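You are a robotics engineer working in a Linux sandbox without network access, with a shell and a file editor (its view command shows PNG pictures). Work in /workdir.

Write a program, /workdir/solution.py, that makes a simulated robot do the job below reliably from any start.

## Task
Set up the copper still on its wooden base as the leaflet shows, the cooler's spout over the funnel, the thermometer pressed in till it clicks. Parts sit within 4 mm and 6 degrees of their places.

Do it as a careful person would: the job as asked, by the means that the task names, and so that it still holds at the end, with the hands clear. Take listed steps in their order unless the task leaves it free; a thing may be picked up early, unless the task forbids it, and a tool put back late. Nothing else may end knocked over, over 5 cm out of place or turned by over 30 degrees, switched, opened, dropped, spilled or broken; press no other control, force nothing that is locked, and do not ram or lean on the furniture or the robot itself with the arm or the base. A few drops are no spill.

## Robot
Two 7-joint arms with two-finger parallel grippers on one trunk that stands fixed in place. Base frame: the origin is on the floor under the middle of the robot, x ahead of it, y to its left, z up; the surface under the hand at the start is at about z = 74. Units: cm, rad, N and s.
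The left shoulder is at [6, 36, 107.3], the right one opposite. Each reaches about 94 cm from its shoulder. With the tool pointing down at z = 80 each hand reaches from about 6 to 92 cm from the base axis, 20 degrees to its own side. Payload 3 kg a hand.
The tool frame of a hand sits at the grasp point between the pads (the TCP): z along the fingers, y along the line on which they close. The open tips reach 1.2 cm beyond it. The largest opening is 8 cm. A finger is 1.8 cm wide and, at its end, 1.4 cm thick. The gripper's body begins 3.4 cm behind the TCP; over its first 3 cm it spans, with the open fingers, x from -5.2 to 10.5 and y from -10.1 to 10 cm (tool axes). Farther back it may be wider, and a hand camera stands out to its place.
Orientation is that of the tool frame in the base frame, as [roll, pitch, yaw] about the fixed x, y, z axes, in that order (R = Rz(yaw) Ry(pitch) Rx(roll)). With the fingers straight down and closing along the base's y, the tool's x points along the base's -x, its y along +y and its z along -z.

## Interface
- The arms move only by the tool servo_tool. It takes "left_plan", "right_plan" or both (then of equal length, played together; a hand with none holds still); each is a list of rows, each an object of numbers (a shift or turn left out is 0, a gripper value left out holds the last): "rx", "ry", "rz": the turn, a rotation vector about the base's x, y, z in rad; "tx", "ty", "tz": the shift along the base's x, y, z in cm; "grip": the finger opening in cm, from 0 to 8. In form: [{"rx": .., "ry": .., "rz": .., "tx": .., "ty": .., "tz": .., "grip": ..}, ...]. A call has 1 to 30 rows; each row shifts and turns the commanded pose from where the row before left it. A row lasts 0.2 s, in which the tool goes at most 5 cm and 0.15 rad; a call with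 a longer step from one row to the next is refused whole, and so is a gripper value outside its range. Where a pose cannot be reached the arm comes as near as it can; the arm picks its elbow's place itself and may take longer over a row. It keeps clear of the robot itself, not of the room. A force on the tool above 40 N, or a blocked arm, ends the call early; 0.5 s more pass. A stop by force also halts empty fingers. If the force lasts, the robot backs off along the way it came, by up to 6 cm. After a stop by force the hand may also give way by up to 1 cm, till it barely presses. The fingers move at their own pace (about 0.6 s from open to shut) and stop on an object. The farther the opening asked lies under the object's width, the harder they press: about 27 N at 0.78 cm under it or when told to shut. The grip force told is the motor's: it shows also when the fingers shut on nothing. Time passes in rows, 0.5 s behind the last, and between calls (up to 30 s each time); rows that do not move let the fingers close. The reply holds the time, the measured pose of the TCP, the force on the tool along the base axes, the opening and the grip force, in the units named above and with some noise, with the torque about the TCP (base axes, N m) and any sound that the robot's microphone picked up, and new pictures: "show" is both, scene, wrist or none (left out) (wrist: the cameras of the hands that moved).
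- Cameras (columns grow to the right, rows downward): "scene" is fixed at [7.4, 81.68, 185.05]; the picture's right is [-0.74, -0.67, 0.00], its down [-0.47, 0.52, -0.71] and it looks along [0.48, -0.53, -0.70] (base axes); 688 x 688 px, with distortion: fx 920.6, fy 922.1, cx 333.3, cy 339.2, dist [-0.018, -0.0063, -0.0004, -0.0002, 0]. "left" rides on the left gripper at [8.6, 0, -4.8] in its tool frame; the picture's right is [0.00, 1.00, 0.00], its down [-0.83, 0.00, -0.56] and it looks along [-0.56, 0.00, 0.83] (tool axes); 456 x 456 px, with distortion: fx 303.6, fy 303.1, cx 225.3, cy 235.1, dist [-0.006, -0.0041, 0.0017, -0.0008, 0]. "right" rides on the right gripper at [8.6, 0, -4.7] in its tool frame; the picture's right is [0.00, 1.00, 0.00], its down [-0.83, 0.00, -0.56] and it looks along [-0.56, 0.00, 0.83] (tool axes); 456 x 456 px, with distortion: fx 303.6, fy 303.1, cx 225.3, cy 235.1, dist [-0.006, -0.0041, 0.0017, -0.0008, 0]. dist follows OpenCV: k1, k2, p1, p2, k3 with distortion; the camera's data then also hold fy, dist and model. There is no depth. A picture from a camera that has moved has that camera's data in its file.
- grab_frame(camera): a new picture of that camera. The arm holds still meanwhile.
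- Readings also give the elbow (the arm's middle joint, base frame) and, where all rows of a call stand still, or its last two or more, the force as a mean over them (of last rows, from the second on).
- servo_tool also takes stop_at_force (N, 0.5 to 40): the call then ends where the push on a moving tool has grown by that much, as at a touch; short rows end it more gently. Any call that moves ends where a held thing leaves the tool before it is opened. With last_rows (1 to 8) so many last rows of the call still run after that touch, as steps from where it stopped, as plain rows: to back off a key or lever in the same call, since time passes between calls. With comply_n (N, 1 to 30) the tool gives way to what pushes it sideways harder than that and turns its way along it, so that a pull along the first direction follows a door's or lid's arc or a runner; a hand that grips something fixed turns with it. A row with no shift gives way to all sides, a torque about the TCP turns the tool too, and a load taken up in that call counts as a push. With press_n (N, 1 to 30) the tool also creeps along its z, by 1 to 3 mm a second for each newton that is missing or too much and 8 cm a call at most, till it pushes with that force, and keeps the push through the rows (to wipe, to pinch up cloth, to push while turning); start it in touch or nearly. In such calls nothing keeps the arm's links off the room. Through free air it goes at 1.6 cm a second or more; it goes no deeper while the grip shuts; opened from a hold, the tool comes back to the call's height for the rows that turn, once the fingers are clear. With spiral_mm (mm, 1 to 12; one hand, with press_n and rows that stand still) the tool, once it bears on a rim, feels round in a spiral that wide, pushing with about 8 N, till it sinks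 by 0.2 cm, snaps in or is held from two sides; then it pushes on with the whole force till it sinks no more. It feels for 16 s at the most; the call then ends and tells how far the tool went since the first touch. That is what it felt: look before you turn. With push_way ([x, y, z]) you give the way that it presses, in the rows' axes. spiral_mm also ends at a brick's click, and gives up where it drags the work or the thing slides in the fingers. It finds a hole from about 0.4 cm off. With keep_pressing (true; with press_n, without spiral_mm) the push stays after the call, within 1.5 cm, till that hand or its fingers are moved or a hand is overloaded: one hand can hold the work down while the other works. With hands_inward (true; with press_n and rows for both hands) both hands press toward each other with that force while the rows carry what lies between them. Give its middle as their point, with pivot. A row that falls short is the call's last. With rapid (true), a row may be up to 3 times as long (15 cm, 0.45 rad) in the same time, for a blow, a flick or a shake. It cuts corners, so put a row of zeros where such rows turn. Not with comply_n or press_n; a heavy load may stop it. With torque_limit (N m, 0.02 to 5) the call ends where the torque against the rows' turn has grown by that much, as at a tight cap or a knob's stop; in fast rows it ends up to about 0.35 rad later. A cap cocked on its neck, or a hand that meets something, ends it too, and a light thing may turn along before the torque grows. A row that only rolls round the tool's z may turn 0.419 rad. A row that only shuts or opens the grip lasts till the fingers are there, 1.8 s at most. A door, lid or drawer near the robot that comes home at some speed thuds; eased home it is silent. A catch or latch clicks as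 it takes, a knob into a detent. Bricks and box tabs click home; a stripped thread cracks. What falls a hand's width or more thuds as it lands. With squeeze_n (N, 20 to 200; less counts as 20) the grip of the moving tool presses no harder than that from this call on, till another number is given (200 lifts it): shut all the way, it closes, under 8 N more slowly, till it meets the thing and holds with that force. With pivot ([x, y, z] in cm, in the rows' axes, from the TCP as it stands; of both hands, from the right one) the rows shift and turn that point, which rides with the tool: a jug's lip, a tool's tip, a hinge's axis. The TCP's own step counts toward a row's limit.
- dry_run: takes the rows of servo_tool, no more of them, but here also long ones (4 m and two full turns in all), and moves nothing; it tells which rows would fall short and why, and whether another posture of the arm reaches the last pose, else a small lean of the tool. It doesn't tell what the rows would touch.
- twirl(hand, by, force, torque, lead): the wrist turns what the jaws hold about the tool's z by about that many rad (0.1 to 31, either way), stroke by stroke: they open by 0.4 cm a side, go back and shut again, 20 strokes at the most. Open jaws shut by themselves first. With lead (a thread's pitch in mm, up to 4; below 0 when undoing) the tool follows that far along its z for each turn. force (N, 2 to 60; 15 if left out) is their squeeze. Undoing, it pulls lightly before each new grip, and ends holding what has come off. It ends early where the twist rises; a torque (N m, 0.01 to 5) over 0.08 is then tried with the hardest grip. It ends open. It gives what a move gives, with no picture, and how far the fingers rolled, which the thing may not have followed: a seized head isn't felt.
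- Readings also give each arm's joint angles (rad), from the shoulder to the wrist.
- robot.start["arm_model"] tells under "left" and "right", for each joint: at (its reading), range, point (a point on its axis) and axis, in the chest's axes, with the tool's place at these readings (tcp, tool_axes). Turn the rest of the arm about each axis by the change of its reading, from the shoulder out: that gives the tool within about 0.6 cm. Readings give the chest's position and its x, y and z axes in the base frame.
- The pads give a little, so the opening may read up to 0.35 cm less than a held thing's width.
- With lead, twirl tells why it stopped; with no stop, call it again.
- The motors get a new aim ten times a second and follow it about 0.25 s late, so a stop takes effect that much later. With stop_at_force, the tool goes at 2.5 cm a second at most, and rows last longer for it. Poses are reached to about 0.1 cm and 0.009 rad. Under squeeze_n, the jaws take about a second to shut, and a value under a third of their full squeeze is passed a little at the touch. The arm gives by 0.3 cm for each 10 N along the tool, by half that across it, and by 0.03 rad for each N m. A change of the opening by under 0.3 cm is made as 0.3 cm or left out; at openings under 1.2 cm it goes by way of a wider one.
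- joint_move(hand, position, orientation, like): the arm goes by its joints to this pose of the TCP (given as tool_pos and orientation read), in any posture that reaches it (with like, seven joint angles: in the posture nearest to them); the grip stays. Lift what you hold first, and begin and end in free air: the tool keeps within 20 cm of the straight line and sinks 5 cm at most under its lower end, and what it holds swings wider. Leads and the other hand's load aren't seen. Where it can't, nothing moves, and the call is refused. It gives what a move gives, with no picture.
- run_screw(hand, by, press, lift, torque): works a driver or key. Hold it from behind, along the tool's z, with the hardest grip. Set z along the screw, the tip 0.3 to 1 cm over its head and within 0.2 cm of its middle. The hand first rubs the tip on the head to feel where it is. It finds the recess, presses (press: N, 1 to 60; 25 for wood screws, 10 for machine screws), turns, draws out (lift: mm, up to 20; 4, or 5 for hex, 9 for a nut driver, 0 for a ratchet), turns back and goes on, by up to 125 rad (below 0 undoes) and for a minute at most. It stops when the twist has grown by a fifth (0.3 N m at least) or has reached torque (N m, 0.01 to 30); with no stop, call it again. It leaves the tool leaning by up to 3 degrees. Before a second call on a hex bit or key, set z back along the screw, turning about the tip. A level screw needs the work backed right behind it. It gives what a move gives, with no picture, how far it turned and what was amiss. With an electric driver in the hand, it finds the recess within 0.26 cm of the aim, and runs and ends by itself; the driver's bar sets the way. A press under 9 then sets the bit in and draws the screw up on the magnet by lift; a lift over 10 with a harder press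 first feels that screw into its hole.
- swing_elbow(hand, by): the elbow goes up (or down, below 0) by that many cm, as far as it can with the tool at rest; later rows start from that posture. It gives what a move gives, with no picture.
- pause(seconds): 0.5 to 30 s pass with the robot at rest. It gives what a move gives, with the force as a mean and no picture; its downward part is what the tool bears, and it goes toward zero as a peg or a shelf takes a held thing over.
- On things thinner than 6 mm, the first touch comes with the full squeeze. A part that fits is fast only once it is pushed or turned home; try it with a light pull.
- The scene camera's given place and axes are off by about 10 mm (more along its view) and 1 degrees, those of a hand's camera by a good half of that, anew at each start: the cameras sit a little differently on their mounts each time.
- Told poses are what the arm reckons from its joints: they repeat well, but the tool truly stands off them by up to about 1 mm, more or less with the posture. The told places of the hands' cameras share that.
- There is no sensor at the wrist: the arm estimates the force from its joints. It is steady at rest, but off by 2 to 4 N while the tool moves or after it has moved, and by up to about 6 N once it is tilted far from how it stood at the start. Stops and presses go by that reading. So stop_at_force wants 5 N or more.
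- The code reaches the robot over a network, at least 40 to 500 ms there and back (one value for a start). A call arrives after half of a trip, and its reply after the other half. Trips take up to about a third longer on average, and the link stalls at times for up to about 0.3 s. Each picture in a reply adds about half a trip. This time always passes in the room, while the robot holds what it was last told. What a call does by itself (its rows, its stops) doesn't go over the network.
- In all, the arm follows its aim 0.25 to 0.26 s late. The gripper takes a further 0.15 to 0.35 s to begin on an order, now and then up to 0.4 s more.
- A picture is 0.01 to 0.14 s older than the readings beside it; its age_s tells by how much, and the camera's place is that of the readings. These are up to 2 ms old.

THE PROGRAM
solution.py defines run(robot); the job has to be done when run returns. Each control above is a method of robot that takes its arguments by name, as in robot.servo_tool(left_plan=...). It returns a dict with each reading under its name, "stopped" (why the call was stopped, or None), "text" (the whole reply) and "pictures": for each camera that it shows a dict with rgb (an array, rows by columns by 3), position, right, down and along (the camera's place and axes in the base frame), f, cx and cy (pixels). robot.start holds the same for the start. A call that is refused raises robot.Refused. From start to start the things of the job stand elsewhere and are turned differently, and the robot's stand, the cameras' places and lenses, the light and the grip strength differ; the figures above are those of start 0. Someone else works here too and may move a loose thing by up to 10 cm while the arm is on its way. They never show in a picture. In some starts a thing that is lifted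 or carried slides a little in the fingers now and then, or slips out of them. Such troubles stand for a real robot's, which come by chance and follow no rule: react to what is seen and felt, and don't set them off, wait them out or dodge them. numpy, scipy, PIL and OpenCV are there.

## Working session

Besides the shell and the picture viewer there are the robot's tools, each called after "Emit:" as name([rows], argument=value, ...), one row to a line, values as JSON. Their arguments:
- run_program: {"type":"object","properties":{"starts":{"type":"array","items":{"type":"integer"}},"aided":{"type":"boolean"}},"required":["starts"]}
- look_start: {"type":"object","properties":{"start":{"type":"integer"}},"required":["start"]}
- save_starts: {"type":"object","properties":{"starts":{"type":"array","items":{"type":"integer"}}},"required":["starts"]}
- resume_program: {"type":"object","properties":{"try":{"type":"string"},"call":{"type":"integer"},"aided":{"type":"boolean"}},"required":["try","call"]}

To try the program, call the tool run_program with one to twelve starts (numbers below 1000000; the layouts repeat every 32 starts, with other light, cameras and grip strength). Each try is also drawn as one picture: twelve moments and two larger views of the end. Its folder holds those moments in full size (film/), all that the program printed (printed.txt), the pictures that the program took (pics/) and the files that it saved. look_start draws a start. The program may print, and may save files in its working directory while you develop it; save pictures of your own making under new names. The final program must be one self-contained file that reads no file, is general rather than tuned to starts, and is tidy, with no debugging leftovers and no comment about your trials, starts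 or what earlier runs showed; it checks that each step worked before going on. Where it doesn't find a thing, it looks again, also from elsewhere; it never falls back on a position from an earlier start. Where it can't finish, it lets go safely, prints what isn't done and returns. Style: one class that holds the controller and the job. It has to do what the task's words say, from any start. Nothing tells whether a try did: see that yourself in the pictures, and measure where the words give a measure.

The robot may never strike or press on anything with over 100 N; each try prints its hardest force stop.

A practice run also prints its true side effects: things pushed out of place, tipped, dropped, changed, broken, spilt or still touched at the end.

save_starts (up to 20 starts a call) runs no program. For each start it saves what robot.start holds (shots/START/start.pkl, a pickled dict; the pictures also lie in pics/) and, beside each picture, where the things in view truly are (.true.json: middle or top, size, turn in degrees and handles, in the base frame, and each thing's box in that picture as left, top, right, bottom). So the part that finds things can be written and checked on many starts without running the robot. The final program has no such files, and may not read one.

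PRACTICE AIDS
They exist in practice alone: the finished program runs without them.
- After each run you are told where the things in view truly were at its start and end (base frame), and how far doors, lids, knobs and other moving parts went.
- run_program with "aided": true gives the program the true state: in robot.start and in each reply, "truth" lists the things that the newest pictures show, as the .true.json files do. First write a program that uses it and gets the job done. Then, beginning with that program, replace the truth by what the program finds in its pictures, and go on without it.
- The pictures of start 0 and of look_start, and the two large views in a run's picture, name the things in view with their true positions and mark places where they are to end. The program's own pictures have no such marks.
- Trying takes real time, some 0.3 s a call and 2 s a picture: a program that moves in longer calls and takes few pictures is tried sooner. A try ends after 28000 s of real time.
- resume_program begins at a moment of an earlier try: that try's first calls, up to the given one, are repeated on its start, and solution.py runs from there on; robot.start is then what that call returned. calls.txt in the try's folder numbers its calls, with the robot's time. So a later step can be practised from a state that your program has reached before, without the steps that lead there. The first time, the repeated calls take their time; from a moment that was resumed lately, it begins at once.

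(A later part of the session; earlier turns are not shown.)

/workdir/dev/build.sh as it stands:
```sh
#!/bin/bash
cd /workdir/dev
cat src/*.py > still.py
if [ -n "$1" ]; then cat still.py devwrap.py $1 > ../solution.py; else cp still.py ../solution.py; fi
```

```bash
cd /workdir/dev && cat src/50_survey.py src/60_work.py src/90_run.py
```

```text
    # ------------------------------------------------------------ getting to know the table

    def bearing(self, hand, point):
        way = np.asarray(point)[:2] - SHOULDERS[hand][:2]
        return np.arctan2(way[1], way[0])

    def overview(self, hand, x, y, yaw=0.0):
        self.travel(hand, self.viewpoint(hand, np.array([x, y, self.table]), 42, yaw, 0), grip=8)
        return self.look(hand)

    def calibrate(self, hand, first):
        """Finds how the camera sits on its hand from several views of the base; returns those views."""
        views, seen, base = [first], [], self.at["base"]
        middle = apply(base, (0, 1, 3))
        for yaw, tilt in ((-0.6, 0.0), (0.1, 0.45), (0.75, 0.05), (0.0, -0.3)):
            yaw = self.bearing(hand, middle) + yaw * np.sign(SHOULDERS[hand][1])
            self.travel(hand, self.viewpoint(hand, middle, 30, yaw, tilt))
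            views.append(self.look(hand))
        for view in views:
            self.at["base"], span = base, np.arange(-3, 3.1, 0.3)
            self.scan([view], ["base"], base, span, span, np.arange(-1.8, 1.9, 0.6), 0, 0, (-0.03, 0, 0.03))
            self.fit([view], {"base": (base, (1, 1, 1, 0.02, 0.02, 0.05))}, reaches=(5, 3, 2))
            if self.evidence([view], "base").edges > 0.45:
                points = self.trace(view, "base", spacing=40).points
                seen.append((view, points, project(view, apply(self.from_camera(view) @ self.at["base"], points))))

        def unpack(x):
            return pose(x[:3], x[3:6]), pose((*x[6:8], 0)) @ base @ spin(x[8])

        def errors(x):
            mount, T = unpack(x)
            return np.concatenate([(project(view, apply(inverse(view.told @ mount) @ T, points)) - pixels).ravel()
                                   for view, points, pixels in seen] + [x[:3], 50 * x[3:6]])

        self.at["base"] = base
        if len(seen) < 4:
            return []
        self.mount[hand], self.at["base"] = unpack(least_squares(errors, np.zeros(9), loss="soft_l1").x)
        views = [view for view, _, _ in seen]
        self.fit(views, {"base": self.standing("base")}, reaches=(3, 2, 1.5, 1.5), mount=0.3)
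        return views if min(self.evidence([view], "base").edges for view in views) > 0.4 else []

    def survey(self):
        """Calibrates both cameras and finds everything."""
        close, wide = {}, []
        for hand in OTHER:
            self.park(hand)
        for hand, y in (("right", -14), ("left", 22)):
            for shift in (0, 8, -8, 16):
                first = self.overview(hand, 74, y - shift * np.sign(y))
                known = "base" in self.at and not shift
                close[hand] = (known or self.search([first], "base")) and self.calibrate(hand, first)
                if close[hand]:
                    break
            else:
                raise GiveUp("the base isn't in sight")
            wide += [first, self.overview(hand, 76, y + 14 * np.sign(y))]
            close[hand].append(wide[-1])
            self.park(hand)
        for name in LOOSE:
            self.search(wide, name)
        for hand, views in close.items():
            self.fit(views, {name: self.standing(name, 0.2) for name in self.at}, reaches=(2, 1.5), mount=0.2)
        for name in LOOSE:
            if name not in self.at:
                self.hunt(name)
        far = max(apply(self.at[name], SHAPES[name].spots)[:, 0].max() for name in ("base", "cooler", "coil"))
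        y, z = np.mgrid[-45:8:1.0, 0:28:1.0].reshape(2, -1)
        self.leaflet = np.c_[far + 2 + 0.4 * z, self.at["base"][1, 3] + y, self.table + z]

    def hunt(self, name, hand=None):
        """Looks for a thing from ever new places, beginning with the hand's side of the table."""
        for hand in [hand, OTHER[hand]] if hand else OTHER:
            self.park(OTHER[hand])
            side, views = np.sign(SHOULDERS[hand][1]), []
            for x, y, yaw in ((72, 28, 0), (72, 8, -0.3), (76, 38, 0.4), (82, 20, -0.6), (62, 22, 0.5)):
                views.append(self.overview(hand, x, y * side, yaw * side))
                if len(views) > 1 and self.search(views[-3:], name):
                    return
        raise GiveUp(f"the {name} isn't in sight")

    # ------------------------------------------------------------ choosing a grip

    def seat(self, name):
        """Where a part is to sit, judged by what it rests on."""
        part = STEPS[name]
        if name == "pipe":
            start, end = apply(self.at["dome"], (0, 0, 8.6)), apply(self.at["coil"], (0, 0, 11.2))
            way = end - start
            return pose((start + end) / 2 - [0, 0, 3.2], (0, 0, np.arctan2(way[1], way[0])))
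        return pose(apply(self.at[part.on], part.seat), (0, 0, heading(self.at["base"])))

    def strain(self, hand, tools, rise):
        """What it costs the arm to take these tool poses and to go up from them; 100 and more if it can't."""
        cost = 0
        for height in (0, rise):
            stretch, roll, bend = posture(hand, raised(tools, height))
            cost = cost + (np.maximum(stretch - 66, 0) / 5) ** 2 + 0.4 * roll ** 2 + 20 * np.maximum(bend - 0.2, 0) ** 2
            cost = cost + 100 * ((stretch > FULL_STRETCH - 0.4) | (np.abs(roll) > 2) | (bend > 0.5))
        return cost / 2

    def crowding(self, name, T, tools):
        """What it costs to come so near other things with the fingers open round a part that stands at T."""
        fingers, others = finger_balls(min(STEPS[name].width + GAPE, 8)), self.obstacles(but=[name])
        own = cKDTree(apply(T, SHAPES[name].spots))
        cost = 0
        for poses, balls, obstacles, margin in (
                (tools, HAND_BALLS, own, 1.0), (tools, HAND_BALLS, others, 2.0), (tools, fingers, others, 1.0),
                (backed(tools, 3.5), np.r_[HAND_BALLS, fingers], others, 2.0)):
            gap = self.clearance(poses, balls, obstacles)
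            cost = cost + 3 * np.maximum(margin - gap, 0) ** 2 + 100 * (gap < 0.1 * margin)
        return cost

    def plan(self, name):
        """The hand, its pose in the part's frame, and the part's turn on its seat that suit both ends best."""
        part, plans = STEPS[name], []
        grips, awkward = grips_for(name)
        count = grips.shape[1]
        ends = self.at[name], self.seat(name)
        tools = [T @ grips.reshape(-1, 4, 4) for T in ends]
        crowded = [self.crowding(name, T, poses) for T, poses in zip(ends, tools)]
        shifts = np.arange(0, count, count // part.folds if part.folds else 1)
        onward = (np.arange(count)[:, None] + shifts) % count
        for hand in OTHER:
            take, leave = ((self.strain(hand, poses, rise) + near).reshape(-1, count)
                           for poses, near, rise in zip(tools, crowded, (5, part.depth + 2)))
            cost = (awkward[:, None] + take)[..., None] + leave[:, onward] + 1.5 * (hand != part.hand)
            kind, turn, shift = np.unravel_index(cost.argmin(), cost.shape)
            plans.append(Record(hand=hand, cost=cost.min(), grip=grips[kind, turn],
                                turn=2 * np.pi * shifts[shift] / count))
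        best = min(plans, key=lambda plan: plan.cost)
        if best.cost > 50:
            raise GiveUp(f"there is no way to grip the {name}")
        return best

    # ------------------------------------------------------------ keeping track of the part in the hand

    def learn(self, view, name, T):
        """The edges along a part's fitted outline as the view shows them, as points of the frame T."""
        line = self.trace(view, name, spacing=3)
        offset, merit = match(view, line, 2)
        points = apply(self.from_camera(view) @ self.at[name], line.points)
        points[:, :2] += offset[:, None] * line.normals * points[:, 2:] / view.focal
        points = apply(inverse(self.from_camera(view) @ T), points)
        return Record(points=points[merit > 0.25], normals=line.normals[merit > 0.25])

    def agreement(self, view):
        """The share of the held part's edges that are just where they are expected."""
        line = self.trace(view, self.held.name)
        if len(line.points) < 15:
            return 0.0
        offset, merit = match(view, line, 1.5)
        return np.mean(np.exp(-(offset / 0.6) ** 2) * (merit > 0.12))

    def holding(self):
        return abs(self.opening(self.held.hand) - STEPS[self.held.name].width) < 0.25

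    def track(self, view, shoved=False):
        """Follows the held part if it has slid between the pads, or has been shoved by them as they closed;
        tells whether it is still there."""
        held, name = self.held, self.held.name
        start = view.tool @ held.grip
        self.at[name] = start
        middle = apply(start, held.outline.points.mean(0))
        x, _, z = apply(inverse(view.tool), middle) - self.camera[held.hand][:3, 3]
        frame = pose(middle - view.tool[:3, 3]) @ view.tool @ pose(turn=(0, np.arctan2(x, z), 0))
        trials = [(self.agreement(view) + 0.05, start)]
        wide = np.arange(-1.5, 1.51, 0.05), 0, np.arange(-1.5, 1.51, 0.15), 0, np.arange(-0.32, 0.33, 0.04), 0
        near = np.arange(-0.2, 0.21, 0.04), np.arange(-0.4, 0.41, 0.04), np.arange(-0.2, 0.21, 0.1), 0, 0, 0
        for grid, handicap in ((0, 0, 0, 0, 0, 0), 0), (near, 0.02), (wide, 0.08):
            if max(score for score, _ in trials) < 0.62 or shoved:
                self.at[name] = start
                self.scan([view], [name], frame, *grid)
                self.fit([view], {name: (frame, (0.2, 0.1, 0.2, 0.02, 0.04, 0.04))}, reaches=(4, 3, 2, 1.5, 1))
                trials.append((self.agreement(view) - handicap, self.at[name]))
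        score, self.at[name] = max(trials, key=lambda trial: trial[0])
        held.grip = inverse(view.tool) @ self.at[name]
        return self.holding() and score > 0.22

    # ------------------------------------------------------------ taking a part and setting it down

    def confirm(self, view, name, span):
        """Fits a standing thing anew; tells whether the view bears it out."""
        self.snap_to([view], [name], span, pitch=0.15 if span > 0.5 else 0.05,
                     turn=0.06 * (name in ("pipe", "cooler", "base")))
        return self.evidence([view], name).edges > 0.4

    def pick(self, name):
        """Takes the part up; tells whether it is in the hand."""
        part, plan = STEPS[name], self.plan(name)
        hand, thought = plan.hand, self.at[name]
        self.park(OTHER[hand])
        self.travel(hand, self.reachable(hand, backed(thought @ plan.grip @ pose((0, 0, -5)), 4)), grip=8)
        if not self.confirm(self.look(hand), name, span=2.4):
            self.at[name] = thought
            return False
        home = self.at[name]
        if np.linalg.norm(home[:3, 3] - thought[:3, 3]) > 0.8:
            return False
        there = (self.move(hand, backed(home @ plan.grip, 3.5), grip=min(part.width + GAPE, 8))
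                 and self.move(hand, home @ plan.grip, stride=1.0, stop_at_force=10))
        view = self.look(hand)
        if not (there and self.confirm(view, name, span=0.3)):
            self.at[name] = home
            self.withdraw(hand)
            return False
        self.held = Record(name=name, hand=hand, turn=plan.turn, home=home, grip=inverse(view.tool) @ home,
                           outline=self.learn(view, name, home))
        self.set_grip(hand, 0)
        if self.track(self.look(hand), shoved=True) and self.move(hand, raised(self.tool(hand), 3), stride=1.0):
            return True
        self.release()
        return False

    def carry_to(self, T, height, offset=(0, 0)):
        """The tool pose that holds the part this high over the pose T."""
        return pose((*offset, height)) @ T @ inverse(self.held.grip)

    def aim(self, name):
        """Looks at the held part and at what it is to rest on; returns the pose that it is to take there."""
        view = self.look(self.held.hand)
        if not self.track(view):
            raise Slipped
        self.fit([view], {each: self.standing(each, 0.15) for each in SUPPORTS[name]})
        return self.seat(name) @ spin(self.held.turn)

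    def lower(self, goal, depth):
        """Goes straight down, giving way to the side that the part is guided to, while it sinks; returns how high
        over the goal it ends."""
        name, hand = self.held.name, self.held.hand
        for _ in range(5):
            before = self.at[name][:3, 3]
            self.move(hand, raised(self.tool(hand), goal[2, 3] - 0.5 - before[2]), stride=0.2, stop_at_force=9)
            if not self.track(self.look(hand)):
                raise Slipped
            moved, height = self.at[name][:3, 3] - before, self.at[name][2, 3] - goal[2, 3]
            if height < depth or moved[2] > -0.08:
                break
            self.move(hand, pose((*np.clip(moved[:2], -0.2, 0.2), 0)) @ self.tool(hand))
        return height

    def put(self, name):
        """Lowers the held part into its seat and lets go; tells whether it felt seated."""
        part, hand = STEPS[name], self.held.hand
        self.travel(hand, self.carry_to(self.seat(name) @ spin(self.held.turn), part.depth + 2))
        for offset in ((0, 0), (0, 0), (0.25, 0), (-0.25, 0), (0, 0.25), (0, -0.25)):
            for gap in (1.0, 0.5):
                goal = self.aim(name)
                self.move(hand, self.carry_to(goal, part.depth + gap, offset))
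            if name == "thermometer":
                seated = self.lower(goal, 1.7) < 1.7 and self.press_home(hand)
            else:
                seated = self.lower(goal, 0.25) < 0.25
            if seated:
                self.release()
                return True
            self.move(hand, raised(self.tool(hand), goal[2, 3] + part.depth + 1.2 - self.at[name][2, 3]), stride=1.0)
        self.put_back()
        return False

    def put_back(self):
        """Sets the held part down where it was taken from."""
        hand, home = self.held.hand, self.held.home
        self.travel(hand, self.carry_to(home, 3))
        self.track(self.look(hand))
        self.move(hand, self.carry_to(home, 2.8))
        self.lower(home, 0.25)
        self.release()

    def press_home(self, hand):
        """Pushes straight down, a little more each time, till the catch is heard; then eases off."""
        before, start, clicked, pushed = self.now[hand + "_force"][2], self.tool(hand), False, 0.0
        while not clicked and pushed < 4.5 and self.now[hand + "_force"][2] - before < 28:
            ran = self.servo(hand, [{"tz": -0.12}] * 2 + [{}])
            clicked, pushed = any(sound in self.now["text"] for sound in ("snap", "click")), pushed + 0.24
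            if not ran:
                break
        self.servo(hand, [{"tz": (pushed - start[2, 3] + self.tool(hand)[2, 3]) / 2}] * 2 + [{}])
        return clicked

    def release(self):
        hand, name = self.held.hand, self.held.name
        self.set_grip(hand, min(STEPS[name].width + GAPE, 8))
        self.held = None
        self.at[name] = pose(self.at[name][:3, 3], (0, 0, heading(self.at[name])))
        self.withdraw(hand)

    def withdraw(self, hand):
        clear = backed(self.tool(hand), 3.5)
        self.move(hand, self.reachable(hand, clear), self.reachable(hand, clear @ pose((0, 0, -5))), stride=2.0)
        self.set_grip(hand, 8)

    def sits(self, name, hand):
        """Whether the picture shows the part on its seat."""
        view = self.look(hand)
        self.at[name] = pose(self.seat(name)[:3, 3], (0, 0, heading(self.at[name])))
        self.done.append(name)
        if not self.confirm(view, name, span=0.2):
            self.done.remove(name)
        return name in self.done

    # ------------------------------------------------------------ the job

    def refresh(self, name):
        """Looks over the part's surroundings, and finds again whatever has been moved there."""
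        hand, (x, y) = STEPS[name].hand, self.at[name][:2, 3]
        self.park(OTHER[hand])
        view = self.overview(hand, np.clip(x, 68, 80), np.clip(y, -28, 34))
        for thing in LOOSE:
            if thing not in self.done:
                proof = self.evidence([view], thing)
                if proof.count > 40 and proof.edges < 0.35 and not self.search([view], thing):
                    self.hunt(thing, hand)

    def do_step(self, name):
        for _ in range(5):
            self.refresh(name)
            if self.pick(name):
                hand = self.held.hand
                try:
                    if not self.put(name):
                        continue
                except Slipped:
                    self.release()
                if self.sits(name, hand):
                    return
                self.hunt(name, hand)
        raise GiveUp(f"the {name} doesn't go into its place")

    def run(self):
        try:
            self.survey()
            for name in STEPS:
                self.do_step(name)
        except GiveUp as reason:
            print(f"Not finished: {reason}. Not in place:", ", ".join(n for n in STEPS if n not in self.done))
        for hand in OTHER:
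            self.park(hand)

def run(robot):
    StillBuilder(robot).run()
```

```bash
cd /workdir/dev && cat devwrap.py x_full.py x_spiral.py replay.py show2.py t_slide.py t_calls.py; ls; ls ../runs | tail -30
```

```text
import pickle as _pk, time as _tm
np.set_printoptions(suppress=True, precision=2, linewidth=200)
_NAMES={'still base':'base','spirit burner':'burner','stove ring':'stove','copper pot':'pot','rosemary sieve':'sieve','copper dome':'dome','small flask':'flask','small funnel':'funnel','copper cooler':'cooler','copper coil':'coil','swan neck pipe':'pipe','thermometer':'thermometer','pipe holder':'holder','drilled block':'block'}
class Spy:
    """records calls"""
    def __init__(s, robot): s._r=robot; s.start=robot.start; s.calls=[]; s.Refused=robot.Refused; s.truth=robot.start.get('truth')
    def __getattr__(s, name):
        f=getattr(s._r,name)
        def call(**kw):
            r=f(**kw); s.calls.append((name,kw,r)); s.truth=r.get('truth',s.truth)
            if r.get('stopped'): print('   [call %d] STOP'%len(s.calls),r['stopped'][:110].replace('the force on the tool changed by as much as was asked','touch').split(';')[0])
            extra=[k for k in r if not k.startswith(('left_','right_','chest','left joints','right joints')) and k not in('stopped','text','time_s','pictures','truth','taken','stops so far') and not k.startswith('stopped')]
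            if extra: print('   [call %d]'%len(s.calls),{k:r[k] for k in extra})
            return r
        return call
    def dump(s, **extra):
        st={k:v for k,v in s.start.items()}
        _pk.dump(dict(start=st,calls=s.calls,**extra),open('log.pkl','wb'))
def fmt(T): return '%s y%.1f l%.1f'%(T[:3,3]-[0,0,74],np.degrees(heading(T)),np.degrees(lean(T)))
import builtins
_log=open('dev.txt','w')
def say(*a): builtins.print(*a,file=_log,flush=True)
print=say
class Dev(StillBuilder):
    notes=[]; events=[]; lines={}
    def err(s,name):
        for t in s.robot.truth or []:
            if _NAMES.get(t['name'])==name and name in s.at:
                c=apply(s.at[name],(0,-2.35*(name=='cooler'),{'pipe':4.6}.get(name,SHAPES[name].faces[...,2].max()/2))); return 'TRUE d%s tilt%s'%(c-t['centre'],t['tilt'])
        return ''
    def look(s,hand):
        v=super().look(hand); v.call=len(s.robot.calls); s.note([v]); s.last=v; return v
    def note(s,views):
        for v in views: s.notes.append((v.call,dict(s.at),dict(s.mount),s.held and s.held.name)); s.lines[v.call]=s.held and (s.held.outline,s.held.grip)
    def plan(s,name):
        p=super().plan(name); print('==',name,p.hand,'cost %.1f'%p.cost,'call',len(s.robot.calls),'q',np.array(s.now[p.hand+'_joint angles'])[[0,2]])
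        if getattr(s,'prev',0)==name: s.events.append('again:'+name)
        s.prev=name; return p
    def search(s,views,name,*a,**k):
        r=super().search(views,name,*a,**k); s.note(views); print('  search',name,len(views),'%.2f'%s.score,fmt(s.at[name]) if r else 'NOT FOUND',s.err(name))
        if hasattr(s,'prev') or not r: s.events.append('search:%s:%d'%(name,r))
        return r
    def confirm(s,view,name,span):
        a=s.at[name]; r=super().confirm(view,name,span); e=s.evidence([view],name); s.note([view])
        print('  confirm',view.call,name,fmt(s.at[name]),'d',s.at[name][:3,3]-a[:3,3],'e%.2f c%.2f n%d'%(e.edges,e.colour,e.count),s.err(name),'' if r else 'NO')
        if not r: s.events.append('unconfirmed:'+name)
        return r
    def track(s,view,*a_,**k):
        n=s.held.name; a=s.at[n]=view.tool@s.held.grip; e0=s.agreement(view); r=super().track(view,*a_,**k); s.note([view]); d=s.at[n][:3,3]-a[:3,3]
        print('  track',view.call,'w%.2f'%s.opening(s.held.hand),'a%.2f>%.2f n%d'%(e0,s.agreement(view),len(s.trace(view,n).points)),*(['d',d,np.degrees(difference(a,s.at[n])[1])] if abs(d).max()>1e-6 else []),s.err(n),'' if r else 'NO')
        if np.linalg.norm(d)>.25: s.events.append('slid:'+n)
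        if not r: s.events.append('lost:'+n)
        return r
    def aim(s,name):
        r=super().aim(name); s.note([s.last]); print('    seat',*['%s e%.2f %s'%(m,s.evidence([s.last],m).edges,s.err(m)[5:-6]) for m in SUPPORTS[name]]); return r
    def lower(s,goal,depth):
        h=super().lower(goal,depth); n=s.held.name; print('  lowered',s.at[n][:3,3]-goal[:3,3])
        if h>=depth: s.events.append('jam:'+n)
        return h
def run(robot):
    spy=Spy(robot); b=Dev(spy); t=_tm.process_time()
    try: b.run()
    finally:
        import resource; print('cpu',round(_tm.process_time()-t),'MB',resource.getrusage(0).ru_maxrss//1024)
        for h in OTHER: print(h,b.mount[h][:3,3],np.degrees(difference(np.eye(4),b.mount[h])[1]))
        spy.dump(mount=b.mount,at=b.at,notes=b.notes,lines=b.lines)
        builtins.print('done',len(b.done),' '.join(b.events),[ (i+1,c[2]['heard']) for i,c in enumerate(spy.calls) if 'heard' in c[2]])
import numpy as np
def run(robot):
    def show(r):
        t=[t for t in r.get('truth',[]) if 'cooler' in t['name'] or 'base' in t['name']]
        print(r['time_s'],r['right_tool_pos'],r['right_orientation'],r['right_force'],r['stopped'],{k:v for k,v in r.items() if not k.startswith(('left','right','chest')) and k not in('text','pictures','truth','time_s','stopped')},[(x['centre'],x['yaw'],x['tilt']) for x in t])
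    show(robot.start)
    r=robot.servo_tool(right_plan=[{}]*3,press_n=8,spiral_mm=4,push_way=[0,0,-1],show='wrist'); show(r); print(r['text'][-600:])
    r=robot.pause(seconds=1); show(r)
from still import *
import pickle,json,sys,time,glob
np.set_printoptions(suppress=True,precision=2,linewidth=200)
NAMES={'still base':'base','spirit burner':'burner','stove ring':'stove','copper pot':'pot','rosemary sieve':'sieve','copper dome':'dome','small flask':'flask','small funnel':'funnel','copper cooler':'cooler','copper coil':'coil','swan neck pipe':'pipe','thermometer':'thermometer','pipe holder':'holder','drilled block':'block'}
def truth_poses(things):
    out={}
    for t in things:
        if t['name'] not in NAMES: continue
        n=NAMES[t['name']]; T=pose([*t['centre'][:2],t['foot_top_z'][0]],[0,0,np.radians(t['yaw'])])
        out[n]=T@pose([0,2.35,0]) if n=='cooler' else T
    return out
def start_truth(i):
    out={}
    for c in('left','right','scene'): out.update(truth_poses(json.load(open(f'/workdir/shots/{i%32}/pics/000_{c}.true.json'))['things']))
    return out
class Refused(Exception): pass
class Replay:
    Refused=Refused
        s.log=pickle.load(open(path+'/log.pkl','rb')); s.start=s.log['start']; s.k=0
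    def __getattr__(s,name):
        def call(**kw):
            n,k,r=s.log['calls'][s.k]; assert n==name,(s.k,n,name); s.k+=1; return r
        return call
def views_of(path):
    """builder with logged mounts + all views"""
    R=Replay(path); b=StillBuilder(R); V=[]
    for k,(n,kw,r) in enumerate(R.log['calls']):
        if n=='grab_frame':
            R.k=k; v=b.look(kw['camera']); v.call=k+1; V.append(v)
        else: b.now.update(r)
    if 'mount' in R.log: b.mount=dict(R.log['mount'])
    return b,V,R.log
def draw(b,v,names=None,scale=2,col=(0,255,0)):
    im=cv2.resize(v.rgb[...,::-1],None,fx=scale,fy=scale,interpolation=cv2.INTER_CUBIC)
    for n in (b.at if names is None else names):
        for p in b.trace(v,n,5).pixels: cv2.circle(im,tuple(np.int32(np.round((p+.5)*scale-.5))),1 if scale>1.5 else 0,col,-1)
    return im[::-1,::-1].copy()
def sheet(ims,cols,out='o.png'):
    ims=list(ims)
    while len(ims)%cols: ims.append(np.zeros_like(ims[0]))
    cv2.imwrite(out,np.vstack([np.hstack(ims[i:i+cols]) for i in range(0,len(ims),cols)]))
from show import *
def restore(b,N,log,c):
    b.at,b.mount=dict(N[c][0]),dict(N[c][1]); l=log.get('lines',{}).get(c)
    b.held=Record(name=N[c][2],outline=l[0],grip=l[1]) if l and N[c][2] else None
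if __name__=='__main__':
    ims=[]; S=int(sys.argv[2])
    for run,cs in eval(sys.argv[3]):
        b,V,N,log=noted('../runs/'+run)
        for c in cs:
            restore(b,N,log,abs(c)); im=cv2.resize(draw(b,V[abs(c)],None if c>0 else [],scale=2),(S,S),interpolation=cv2.INTER_AREA); cv2.putText(im,f"{run[-7:]} {abs(c)} {N[abs(c)][2] or ''}",(5,18),0,0.55,(0,255,255),1); ims.append(im)
    sheet(ims,int(sys.argv[1]))
from replay import *
from collections import defaultdict
for run in sys.argv[1:]:
    log=pickle.load(open(run+'/log.pkl','rb')); now=dict(log['start']); last={}; still={}
    def tool(h):
        T=pose(now[h+'_tool_pos']); T[:3,:3]=Rotation.from_euler('xyz',now[h+'_orientation']).as_matrix(); return T
    print(run)
    for k,(n,kw,r) in enumerate(log['calls']):
        if n!='grab_frame': now.update(r)
        if r.get('stopped') and 'force on the tool changed' not in r['stopped']: print('  call',k+1,r['stopped'][:90])
        if 'heard' in r: print('  call',k+1,'heard',r['heard'])
        for t in r.get('truth') or []:
            nm=NAMES.get(t['name'],t['name']); c=np.array(t['centre']); heldby=None
            for h in('left','right'):
                loc=apply(inverse(tool(h)),c)
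                if now[h+'_grip_force']>10 and nm in STEPS and abs(now[h+'_gripper_width']-STEPS[nm].width)<.2 and np.linalg.norm(loc)<7.5: heldby=h; break
            if heldby:
                if nm in last and np.linalg.norm(loc-last[nm][0])>.2: print('  call',k+1,nm,'slid',loc-last[nm][0],'world',tool(h)[:3,:3]@(loc-last[nm][0]),'tilt',last[nm][1],t['tilt'],'since',last[nm][2])
                last[nm]=loc,t['tilt'],k+1; still.pop(nm,None)
            else:
                last.pop(nm,None)
                if nm in still and np.linalg.norm(c-still[nm][0])>.3: print('  call',k+1,nm,'moved',c-still[nm][0],'tilt',t['tilt'],'yaw',still[nm][2],t['yaw'],'since',still[nm][1])
                still[nm]=c,k+1,t['yaw']
from replay import *
log=pickle.load(open(sys.argv[1]+'/log.pkl','rb')); h=sys.argv[2]; a,b=int(sys.argv[3]),int(sys.argv[4])
prev=None
for k,(n,kw,r) in enumerate(log['calls']):
    if h+'_tool_pos' not in r: 
        if a<=k+1<=b: print(k+1,n,list(r)); 
        continue
    T=pose(r[h+'_tool_pos']); T[:3,:3]=Rotation.from_euler('xyz',r[h+'_orientation']).as_matrix()
    if a<=k+1<=b:
        rows=kw.get(h+'_plan',[]); cmd=np.array([sum(x.get(c,0) for x in rows) for c in('tx','ty','tz','rx','ry','rz')])
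        s,t=difference(prev,T)
        print(k+1,n[:5],len(rows),'t%.1f'%r['time_s'],T[:3,3],'cmd',cmd[:3],np.degrees(cmd[3:]),'err',s-cmd[:3],np.degrees(t-cmd[3:]),'F',np.array(r[h+'_force']),'w',r[h+'_gripper_width'],(r['stopped'] or '')[:30])
    prev=T
a.txt
b.txt
ba.py
base.py
build.sh
cams.pkl
cols.pkl
colstat.py
devwrap.py
emit.py
fitall.py
gba.pkl
gba.py
geo.py
he.pkl
lib0.py
lsheet.py
m_left0.png
m_left1.png
m_right0.png
m_right1.png
m_scene0.png
m_scene1.png
mont.py
o.png
o1.png
o14.png
o15.png
o2.png
o25.png
o28.png
o3.png
o9.png
params.json
r1.py
r2.py
refine.py
replay.py
shapefit.py
shapes.tpl
shapes0.py
sheet.py
show.py
show2.py
src
still.py
t_calls.py
t_creep.py
t_plan.py
t_search.py
t_search2.py
t_single.py
t_slide.py
t_track.py
x_full.py
x_meas.py
x_spiral.py
x_survey.py
zoom.py
007_start25
007_start28
007_start3
007_start9
008_start3
009_start3
010_start3
011_start0
011_start1
011_start2
011_start4
011_start5
011_start6
012_start0
012_start1
012_start10
012_start2
012_start5
012_start6
012_start7
012_start8
013_start0
013_start1
013_start10
013_start11
013_start12
013_start13
013_start16
013_start7
014_start13
```

View /workdir/start0/pics/000_scene.png

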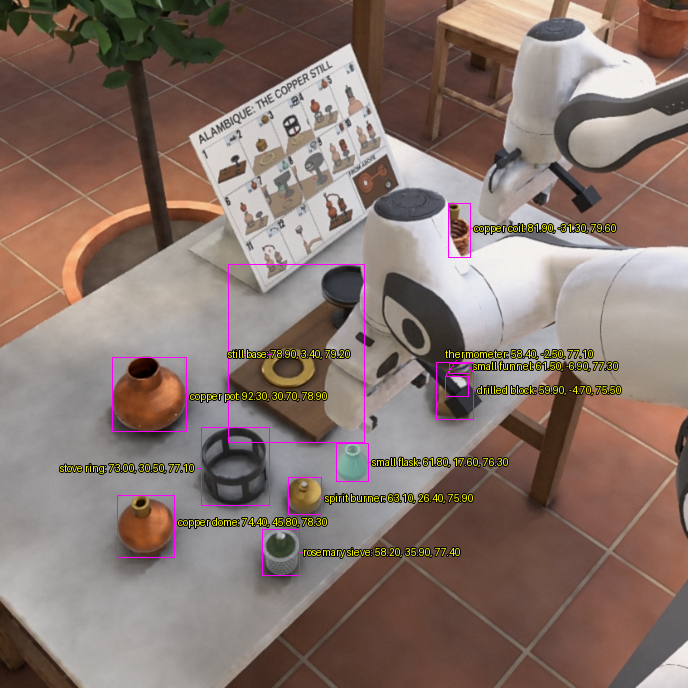

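```bash
cd /workdir/dev && cat t_single.py show.py t_plan.py; grep -v "^  track\|^  search" ../runs/013_start13/dev.txt | cut -c1-170 | sed -n 1,75p
```

```text
# single-view accuracy of standing things vs BA poses
from gba import *
G=pickle.load(open('gba.pkl','rb')); out=defaultdict(list)
for run in sys.argv[1:]:
    b,V,N,log=noted(run); txt=open(run+'/dev.txt').read()
    for c,name in re.findall(r'confirm (\d+) (\w+)',txt):
        c=int(c); v=V[c]; b.at=dict(N[c][0]); b.mount={h:G['mounts'][run,h] for h in OTHER}
        keys=[k for k in G['poses'] if k[:2]==(run,name) and len(k)==3 and k[2]<=c]
        if not keys: continue
        T=pose(-G['W'][run,v.hand])@G['poses'][max(keys,key=lambda k:k[2])]
        if np.linalg.norm(T[:3,3]-b.at[name][:3,3])>1: continue
        b.at[name]=pose([*T[:2,3]+np.random.randn(2)*.1,b.at[name][2,3]])@pose(-b.at[name][:3,3])@b.at[name]
        b.confirm(v,name,.45); d=b.at[name][:3,3]-T[:3,3]
        fw=unit(-v.tool[:2,0]); loc=apply(inverse(v.tool),apply(T,(0,0,STEPS[name].grip)))
        kind='close' if loc[2]<2.5 and np.linalg.norm(loc)<6 else 'seat' if c>[int(x) for x in re.findall(r'confirm (\d+) '+name,txt)][0]+6 else 'near'
        out[name,kind].append([d[:2]@fw,d[:2]@[-fw[1],fw[0]],b.evidence([v],name).edges])
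for k,x in out.items():
    x=np.array(x); print('%-12s %-6s n%d'%(*k,len(x)),'fwd',x[:,0],'side sd %.2f'%np.sqrt((x[:,1]**2).mean()),'e min %.2f mean %.2f'%(x[:,2].min(),x[:,2].mean()))
from replay import *
def noted(path):
    b,V,log=views_of(path); V={v.call:v for v in V}
    N={}
    for c,at,m,h in log['notes']: N[c]=(at,m,h)
    return b,V,N,log
if __name__=='__main__':
    b,V,N,log=noted(sys.argv[1]); cols=int(sys.argv[2]); ims=[]
    for item in eval(sys.argv[3]):
        if isinstance(item,int): item=(item,)
        c=item[0]; v=V[c]; b.at,b.mount=dict(N[c][0]),dict(N[c][1]); S=int(sys.argv[4]) if len(sys.argv)>4 else 456
        names=None if len(sys.argv)<6 else []
        if len(item)>1:
            p=455-project(v,apply(b.from_camera(v)@b.at[item[1]],(0,0,item[2]))); r=item[3]
            k=4; im=draw(b,v,names,scale=k); im=cv2.getRectSubPix(im,(2*r*k,2*r*k),tuple((p+.5)*k))
        else: im=draw(b,v,names,scale=2)
        im=cv2.resize(im,(S,S),interpolation=cv2.INTER_AREA); cv2.putText(im,f"{c} {v.hand} {N[c][2] or ''}",(5,18),0,0.55,(0,255,255),1); ims.append(im)
    sheet(ims,cols)
from replay import *
class B(StillBuilder):
    def __init__(s): s.at={}; s.leaflet=np.zeros((1,3)); s.table=74; s.done=[]
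for i in eval(sys.argv[1]):
    b=B(); b.at=start_truth(i)
    if len(b.at)<14: print(i,'missing',set(SHAPES)-set(b.at)); continue
    far = max(apply(b.at[name], SHAPES[name].spots)[:, 0].max() for name in ("base", "cooler", "coil"))
    y, z = np.mgrid[-45:8:1.0, 0:28:1.0].reshape(2, -1)
    b.leaflet = np.c_[far + 2 + 0.4 * z, b.at["base"][1, 3] + y, 74 + z]
    out=[];t=time.time()
    for n in STEPS:
        try:
            p=b.plan(n); a=b.at[n]@p.grip; b.at[n]=b.seat(n)@spin(p.turn); c=b.at[n]@p.grip
            az=lambda T:np.degrees(np.arctan2(-T[0,1],T[1,1]))
            out.append(f"{n[:4]} {p.hand[0]} {p.cost:.1f} t{np.degrees(np.arccos(-a[2,2])):.0f} {az(a):.0f}>{az(c):.0f}")
        except GiveUp as e: out.append(n+' FAIL'); b.at[n]=b.seat(n)
    print(i,f'{time.time()-t:.0f}s',' | '.join(out),flush=True)
== burner left cost 1.0 call 30 q [ 0.17 -0.01]
  confirm 32 burner [59.26 28.6  -0.  ] y0.0 l0.0 d [ 0.07  0.   -0.  ] e0.79 c0.59 n143 TRUE d[ 0.06 -0.    0.03] tilt0 
  confirm 35 burner [59.41 28.59  0.  ] y-0.0 l0.0 d [ 0.15 -0.01  0.  ] e0.67 c0.69 n198 TRUE d[ 0.21 -0.01  0.04] tilt0 
    seat base e0.82 d[-0.03 -0.06  0.05]
    seat base e0.59 d[ 0.   -0.09  0.05]
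  lowered [0.09 0.07 0.03]
  confirm 49 burner [81.76 12.27  2.  ] y-27.6 l0.0 d [ 0.14 -0.01  0.  ] e0.81 c0.46 n121 TRUE d[ 0.06 -0.03  0.03] tilt0 
== stove left cost 0.2 call 51 q [-0.09  0.18]
  confirm 53 stove [74.25 31.37  0.  ] y29.7 l0.0 d [-0.01  0.03  0.  ] e0.60 c0.79 n793 TRUE d[ 0.05 -0.03 -0.02] tilt0 
  confirm 56 stove [74.3  31.35  0.  ] y29.7 l0.0 d [ 0.06 -0.02  0.  ] e0.54 c0.81 n737 TRUE d[ 0.1  -0.05 -0.02] tilt0 
    seat base e0.85 d[ 0.01 -0.06  0.05]
    seat base e0.75 d[ 0.   -0.04  0.05]
   [call 65] STOP stopped in row 9 (left hand): touch
  lowered [ 0.03 -0.04  0.01]
  confirm 70 stove [81.67 12.25  2.  ] y-17.9 l0.0 d [ 0.03 -0.07  0.  ] e0.72 c0.21 n760 TRUE d[ 0.07 -0.05 -0.02] tilt0 
== pot left cost 0.2 call 72 q [-0.15  0.26]
  confirm 74 pot [86.16 30.38 -0.  ] y0.0 l0.0 d [-0.01 -0.01 -0.  ] e0.63 c0.56 n288 TRUE d[ 0.06 -0.02 -0.  ] tilt0 
  confirm 77 pot [86.17 30.4   0.  ] y0.0 l0.0 d [0.02 0.02 0.  ] e0.60 c0.70 n417 TRUE d[0.07 0.   0.  ] tilt0 
    seat stove e0.57 d[ 0.05 -0.05 -0.02]
    seat stove e0.56 d[ 0.06 -0.03 -0.02]
  lowered [-0.11 -0.    0.04]
  confirm 91 pot [81.74 12.25  7.2 ] y-17.7 l0.0 d [ 0.08 -0.02 -0.  ] e0.51 c0.54 n294 TRUE d[ 0.04 -0.05 -0.  ] tilt0 
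== sieve left cost 0.2 call 93 q [-0.17  0.2 ]
  confirm 95 sieve [60.22 39.87  0.  ] y0.0 l0.0 d [0.01 0.   0.  ] e0.83 c0.77 n202 TRUE d[ 0.12 -0.03  0.01] tilt0 
  confirm 98 sieve [60.22 39.86  0.  ] y0.0 l0.0 d [ 0.01 -0.01  0.  ] e0.81 c0.73 n295 TRUE d[ 0.12 -0.04  0.01] tilt0 
    seat pot e0.52 d[-0.09 -0.03 -0.  ]
    seat pot e0.54 d[-0.11 -0.04 -0.  ]
  lowered [ 0.01 -0.01  0.03]
  confirm 112 sieve [81.62 12.25 13.  ] y-18.0 l0.0 d [ 0.03 -0.02  0.  ] e0.86 c0.59 n174 TRUE d[ 0.02 -0.05  0.  ] tilt0 
== dome left cost 0.2 call 114 q [-0.15  0.19]
  confirm 116 dome [75.36 44.71 -0.  ] y-0.0 l0.0 d [-0.03 -0.02 -0.  ] e0.88 c0.70 n195 TRUE d[ 0.06  0.01 -0.  ] tilt0 
  confirm 119 dome [75.36 44.69  0.  ] y-0.0 l0.0 d [-0.   -0.02  0.  ] e0.70 c0.74 n293 TRUE d[ 0.06 -0.01  0.  ] tilt0 
    seat pot e0.69 d[-0.01 -0.01 -0.  ]
    seat pot e0.74 d[ 0.  0. -0.]
  lowered [ 0.05  0.01 -0.02]
  confirm 133 dome [81.66 12.3  16.1 ] y-27.8 l0.0 d [ 0.06 -0.    0.  ] e0.77 c0.69 n196 TRUE d[ 0.06 -0.   -0.  ] tilt0 
== flask left cost 0.8 call 135 q [0.09 0.28]
  confirm 137 flask [62.99 17.96 -0.  ] y0.0 l0.0 d [ 0.09 -0.   -0.  ] e0.92 c0.72 n113 TRUE d[ 0.19 -0.04  0.04] tilt0 
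  confirm 140 flask [63.17 17.79 -0.  ] y0.0 l0.0 d [ 0.18 -0.17 -0.  ] e0.71 c0.77 n126 TRUE d[ 0.37 -0.21  0.04] tilt0 
    seat base e0.51 d[ 0.09 -0.08  0.05]
    seat base e0.44 d[ 0.16 -0.06  0.05]
   [call 149] STOP stopped in row 7 (left hand): touch
   [call 152] STOP stopped in row 4 (left hand): touch
  lowered [ 0.08 -0.06  0.56]
    seat base e0.44 d[ 0.12 -0.09  0.05]
    seat base e0.41 d[ 0.15 -0.08  0.05]
   [call 159] STOP stopped in row 7 (left hand): touch
   [call 162] STOP stopped in row 5 (left hand): touch
  lowered [ 0.04 -0.05  0.52]
    seat base e0.42 d[ 0.14 -0.07  0.05]
    seat base e0.42 d[ 0.15 -0.06  0.05]
   [call 169] STOP stopped in row 7 (left hand): touch
   [call 172] STOP stopped in row 5 (left hand): touch
  lowered [ 0.25 -0.    0.56]
    seat base e0.46 d[ 0.1  -0.06  0.05]
    seat base e0.43 d[ 0.15 -0.07  0.05]
   [call 179] STOP stopped in row 8 (left hand): touch
  lowered [-0.27  0.07  0.24]
  confirm 184 flask [76.64 -4.19  2.  ] y12.2 l0.0 d [-0.01 -0.03  0.  ] e0.95 c0.63 n91 TRUE d[ 0.14 -0.09  0.04] tilt0 
== funnel right cost 0.4 call 187 q [0.48 0.2 ]
  confirm 189 funnel [61.42  1.66  1.9 ] y-107.9 l0.0 d [-0.05  0.01 -0.  ] e0.95 c0.57 n203 TRUE d[-0.08 -0.04  0.02] tilt0 
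  confirm 192 funnel [61.42  1.66  1.9 ] y-107.9 l0.0 d [ 0. -0. -0.] e0.45 c0.41 n269 TRUE d[-0.08 -0.04  0.02] tilt0 
    seat flask e0.94 d[-0.06 -0.03  0.04]
    seat flask e0.93 d[-0.07 -0.01  0.04]
  lowered [0.02 0.03 0.  ]
  confirm 206 funnel [76.47 -4.04  5.6 ] y-147.6 l0.0 d [0.04 0.07 0.  ] e0.96 c0.51 n209 TRUE d[-0.03  0.06  0.02] tilt0 
== cooler right cost 0.9 call 208 q [ 0.27 -0.01]
  confirm 210 cooler [ 83.91 -19.57  -0.  ] y-79.4 l0.0 d [-0.32  0.19 -0.  ] e0.79 c0.32 n359 TRUE d[-0.1  -0.01  0.05] tilt0 
  confirm 213 cooler [ 84.06 -19.49  -0.  ] y-80.6 l0.0 d [0.15 0.08 0.  ] e0.80 c0.53 n192 TRUE d[0.05 0.12 0.05] tilt0 
    seat base e0.29 d[ 0.09 -0.08  0.05]
    seat base e0.27 d[ 0.06 -0.05  0.05]
   [call 222] STOP stopped in row 8 (right hand): touch
   [call 225] STOP stopped in row 5 (right hand): touch
  lowered [ 0.1 -0.1  1. ]
    seat base e0.31 d[ 0.07 -0.01  0.05]
```

```bash
cd /workdir/dev && cat gba.py
```

```text
from refine import *
import re, scipy.sparse as sp, scipy.sparse.linalg as sl, still
from collections import defaultdict
def load_tpl(path='shapes.tpl'):
    TPL=defaultdict(list); P=defaultdict(dict)
    for line in open(path):
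        n,src=line.strip().split(': ',1)
        for k,v in re.findall(r'\{(\w+)=([\d.]+)\}',src): P[n][k]=float(v)
        TPL[n].append(re.sub(r'\$?\{(\w+)(=[\d.]+)?\}',r'{\1}',src))
    return TPL,P
TPL,P=load_tpl()
def source(n,p): return ', '.join(TPL[n]).format(**p)
def build(n,p,f=light): return f(*eval('['+source(n,p)+']',vars(still)))
def gather(runs):
    obs=[]; poses={}; mounts={}
    for run in runs:
        b,V,N,log=noted(run); cur={}
        for h in OTHER: mounts[run,h]=log['mount'][h]
        for c,v in V.items():
            at,_,held=N[c]; seen={}
            for t in log['calls'][c-1][2]['truth']:
                n=NAMES.get(t['name'])
                if not n or n==held or t['tilt']>0: continue
                T=truth_poses([t])[n]
                if n not in cur or np.linalg.norm(cur[n][1][:3,3]-T[:3,3])>.01: 
                    key=(run,n,c); cur[n]=key,T; poses[key]=T
                seen[n]=cur[n][0]
            if held and held in at:
                key=(run,held,'held',c); 
                tr=[t for t in log['calls'][c-1][2]['truth'] if NAMES.get(t['name'])==held]
                if tr:
                    t=tr[0]; T=at[held].copy()
                    if t['tilt']==0:
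                        poses[key]=truth_poses([t])[held]; seen[held]=key
            v.things=seen; v.run=run; v.heldname=held; v.paints=None
            if len(seen): obs.append(v)
    return obs,poses,mounts
if __name__=='__main__':
    obs,poses,mounts=gather(sys.argv[1:]); obs=[v for i,v in enumerate(obs) if not v.heldname or i%2]
    print(len(obs),len(poses))
    idx={}; sig=[]
    def add(key,s): idx[key]=len(sig); sig.extend(s)
    for n in P: add(('P',n),[0.08]*len(P[n]))
    for k in mounts: add(('M',k),[.3]*3+[.006]*3); add(('W',k),[.07]*3)
    for k in poses: add(('T',k),[.03,.03,.025,.004 if 'held' in k else 1e-4,.004 if 'held' in k else 1e-4,0.008])
    for i,v in enumerate(obs): add(('V',i),[.03]*3+[.0007]*3)
    sig=np.array(sig); X=np.zeros(len(sig)); g=lambda k,n=6:X[idx[k]:idx[k]+n]; ps=lambda x:pose(x[:3],x[3:])
    for reach in (3,2,2,1.5,1.5):
        t0=time.time()
        Q={n:{k:P[n][k]+d for k,d in zip(P[n],g(('P',n),len(P[n])))} for n in P}
        S={n:build(n,Q[n]) for n in P}; D={n:[build(n,dict(Q[n],**{k:Q[n][k]+1e-3})) for k in Q[n]] for n in P}
        Js,Rs,Ws,Ns=[],[],[],[]
        for i,v in enumerate(obs):
            mk=v.run,v.hand; cam=pose(g(('W',mk),3))@v.told@mounts[mk]@ps(g(('M',mk)))@ps(g(('V',i))); into=inverse(cam)
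            TT={n:into@poses[k]@ps(g(('T',k))) for n,k in v.things.items()}
            scr=[(s,inverse(v.told@mounts[mk])@T) for s,T in v.robot]
            if v.heldname and v.heldname not in TT: continue
            for n,T in TT.items():
                sh=S[n]; l=segs(v,sh,T,scr+[(S[m],TT[m]) for m in TT if m!=n],spacing=4)
                if len(l.e)<10: continue
                own=lambda s:s.end[l.e]+l.fr*(s.start-s.end)[l.e]
                p0=own(sh); pts=apply(T,p0); pull=l.normals*v.focal/pts[:,2:]; pull=np.c_[pull,-(pull*pts[:,:2]).sum(1)/pts[:,2]]; po=pull@T[:3,:3]
                A=np.c_[np.array([((own(d)-p0)*po).sum(1)/1e-3 if len(d.end)==len(sh.end) else np.zeros(len(p0)) for d in D[n]]).T,
                        -pull,-np.cross(pts,pull),-pull@into[:3,:3],po,np.cross(p0,po),-pull,-np.cross(pts,pull)]
                cols=np.concatenate([idx[k]+np.arange(m) for k,m in((('P',n),len(P[n])),(('M',mk),6),(('W',mk),3),(('T',v.things[n]),6),(('V',i),6))])
                o,w=match(v,l,reach)
                Js.append(sp.csr_matrix((A.ravel(),np.tile(cols,len(A)),np.arange(len(A)+1)*len(cols)),shape=(len(A),len(sig)))); Rs.append(o); Ws.append(w*.3); Ns+= [n]*len(o)
        J=sp.vstack(Js).tocsr(); R=np.concatenate(Rs); W=np.concatenate(Ws); Ns=np.array(Ns); d=np.zeros(len(sig))
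        for _ in range(4):
            w=W/(1+((R-J@d)/(.3*reach))**2); Jw=J.multiply(w[:,None]).tocsr()
            d=sl.spsolve((J.T@Jw+sp.diags(1/sig**2)).tocsc(),Jw.T@R-X/sig**2)
        X+=d; ok=(abs(R-J@d)<1)&(W>.045)
        print(reach,len(R),'%.0fs'%(time.time()-t0),' '.join('%s %.2f'%(n,ok[Ns==n].mean()) for n in P),flush=True)
    for n in P:
        Q[n]={k:P[n][k]+d for k,d in zip(P[n],g(('P',n),len(P[n])))}
        print(n,' '.join('%s=%.2f(%+.2f)'%(k,Q[n][k],Q[n][k]-P[n][k]) for k in P[n]))
    for k in mounts: print(k[0][-6:],k[1],'dM',g(('M',k))[:3],np.degrees(g(('M',k))[3:]),'W',g(('W',k),3))
    V_=np.array([g(('V',i)) for i in range(len(obs))]); print('slack sd',V_[:,:3].std(0),np.degrees(V_[:,3:].std(0)))
    pickle.dump(dict(Q=Q,mounts={k:mounts[k]@ps(g(('M',k))) for k in mounts},W={k:g(('W',k),3) for k in mounts},poses={k:poses[k]@ps(g(('T',k))) for k in poses}),open('gba.pkl','wb'))
```

```bash
cd /workdir/dev && ./build.sh x_full.py && time timeout 570 python gba.py ../runs/013_start{1,7,10,11,12,13,16} 2>&1 | cut -c1-330 | tail -34
```

```text
real	9m30.118s
user	0m4.350s
sys	4m58.552s
```

```bash
free -m; cat /sys/fs/cgroup/memory.max 2>/dev/null; ps aux --sort=-%mem | head -4; ls -la /workdir/runs/013_start1/log.pkl; df -h /workdir | tail -1
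```

```text
               total        used        free      shared  buff/cache   available
Mem:            3984         254        3832          13          43        3730
Swap:              0           0           0
USER       PID %CPU %MEM    VSZ   RSS TTY      STAT START   TIME COMMAND
root         1  0.4  0.3  65460 13268 ?        S<Ll 00:11   0:51 /process_api --firecracker-init --addr 0.0.0.0:2024 --max-ws-buffer-size 32768 --block-local-connections --log-vsock-port 5002 --control-vsock-port 5001 --listen-vsock-port 2024 --tcp-readiness-only --auth-required
agent    29122  0.0  0.1   7112  4232 ?        R    03:25   0:00 ps aux --sort=-%mem
-rw-r--r-- 1 agent agent 68833829 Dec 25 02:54 /workdir/runs/013_start1/log.pkl
/dev/vda        252G  3.8G   78G   5% /
```

```bash
cd /workdir/dev && time timeout 500 python gba.py ../runs/013_start{10,13,16} 2>&1 | cut -c1-200 | tail -8; python t_single.py ../runs/013_start{10,13,16}
```

```text
block a=4.98(-0.02) b=2.49(-0.01) c=2.97(-0.03)
tart10 left dM [-0.02 -0.02  0.03] [ 0.01 -0.03  0.03] W [ 0.01 -0.   -0.01]
tart10 right dM [ 0.01  0.   -0.02] [0.08 0.03 0.03] W [-0.01  0.   -0.03]
tart13 left dM [ 0.01  0.01 -0.  ] [ 0.05 -0.04 -0.03] W [-0.04  0.02 -0.06]
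tart13 right dM [-0.01  0.01 -0.03] [ 0.03  0.03 -0.02] W [ 0.09  0.   -0.06]
tart16 left dM [-0.05  0.02  0.03] [0.07 0.01 0.  ] W [ 0.02  0.04 -0.03]
tart16 right dM [-0.01  0.02 -0.01] [ 0.07  0.02 -0.03] W [ 0.01  0.02 -0.06]
slack sd [0.01 0.01 0.01] [0.01 0.01 0.01]
burner       near   n3 fwd [0.02 0.03 0.02] side sd 0.00 e min 0.78 mean 0.87
burner       close  n3 fwd [0.05 0.19 0.12] side sd 0.03 e min 0.69 mean 0.71
burner       seat   n3 fwd [-0.01  0.05  0.02] side sd 0.01 e min 0.79 mean 0.82
stove        near   n3 fwd [-0.01  0.    0.01] side sd 0.02 e min 0.60 mean 0.65
stove        close  n4 fwd [-0.02 -0.02  0.06  0.01] side sd 0.01 e min 0.53 mean 0.64
stove        seat   n4 fwd [-0.01 -0.    0.02  0.01] side sd 0.02 e min 0.62 mean 0.70
pot          near   n3 fwd [-0.06  0.01 -0.02] side sd 0.01 e min 0.60 mean 0.64
pot          close  n3 fwd [-0.07  0.04 -0.11] side sd 0.02 e min 0.52 mean 0.63
pot          seat   n3 fwd [-0.02  0.01 -0.1 ] side sd 0.01 e min 0.51 mean 0.55
sieve        near   n3 fwd [-0.06  0.03 -0.08] side sd 0.01 e min 0.80 mean 0.82
sieve        close  n3 fwd [-0.02  0.04 -0.02] side sd 0.01 e min 0.80 mean 0.86
sieve        seat   n3 fwd [-0.02 -0.01 -0.02] side sd 0.01 e min 0.86 mean 0.87
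dome         near   n3 fwd [-0.01  0.02 -0.02] side sd 0.01 e min 0.87 mean 0.89
dome         close  n3 fwd [-0.01  0.02  0.  ] side sd 0.00 e min 0.71 mean 0.79
dome         seat   n3 fwd [-0.03 -0.03  0.03] side sd 0.01 e min 0.77 mean 0.82
flask        near   n3 fwd [0.02 0.1  0.12] side sd 0.02 e min 0.76 mean 0.87
flask        close  n3 fwd [0.2  0.34 0.16] side sd 0.03 e min 0.61 mean 0.70
flask        seat   n3 fwd [0.   0.09 0.06] side sd 0.02 e min 0.94 mean 0.96
funnel       near   n3 fwd [ 0.03 -0.    0.05] side sd 0.02 e min 0.94 mean 0.96
funnel       close  n3 fwd [-0.02  0.02  0.03] side sd 0.03 e min 0.49 mean 0.58
funnel       seat   n3 fwd [0.02 0.06 0.07] side sd 0.02 e min 0.95 mean 0.96
cooler       near   n3 fwd [ 0.02 -0.03  0.03] side sd 0.02 e min 0.77 mean 0.79
cooler       close  n7 fwd [0.1  0.14 0.07 0.06 0.   0.02 0.12] side sd 0.02 e min 0.70 mean 0.81
cooler       seat   n6 fwd [-0.   -0.11 -0.06 -0.18 -0.17  0.05] side sd 0.05 e min 0.52 mean 0.71
coil         near   n2 fwd [-0.01  0.03] side sd 0.03 e min 0.62 mean 0.65
coil         close  n2 fwd [0.13 0.09] side sd 0.01 e min 0.61 mean 0.65
coil         seat   n3 fwd [-0.02  0.05  0.29] side sd 0.04 e min 0.43 mean 0.58
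pipe         near   n2 fwd [-0.05 -0.  ] side sd 0.03 e min 0.70 mean 0.78
pipe         close  n2 fwd [0.03 0.01] side sd 0.03 e min 0.53 mean 0.67
pipe         seat   n2 fwd [0.03 0.01] side sd 0.05 e min 0.77 mean 0.77
thermometer  near   n2 fwd [-0.02  0.03] side sd 0.02 e min 0.59 mean 0.70
thermometer  close  n2 fwd [0.02 0.14] side sd 0.01 e min 0.60 mean 0.62
thermometer  seat   n2 fwd [0.01 0.02] side sd 0.03 e min 0.70 mean 0.74
real	0m45.739s
user	1m10.337s
sys	0m3.773s
```

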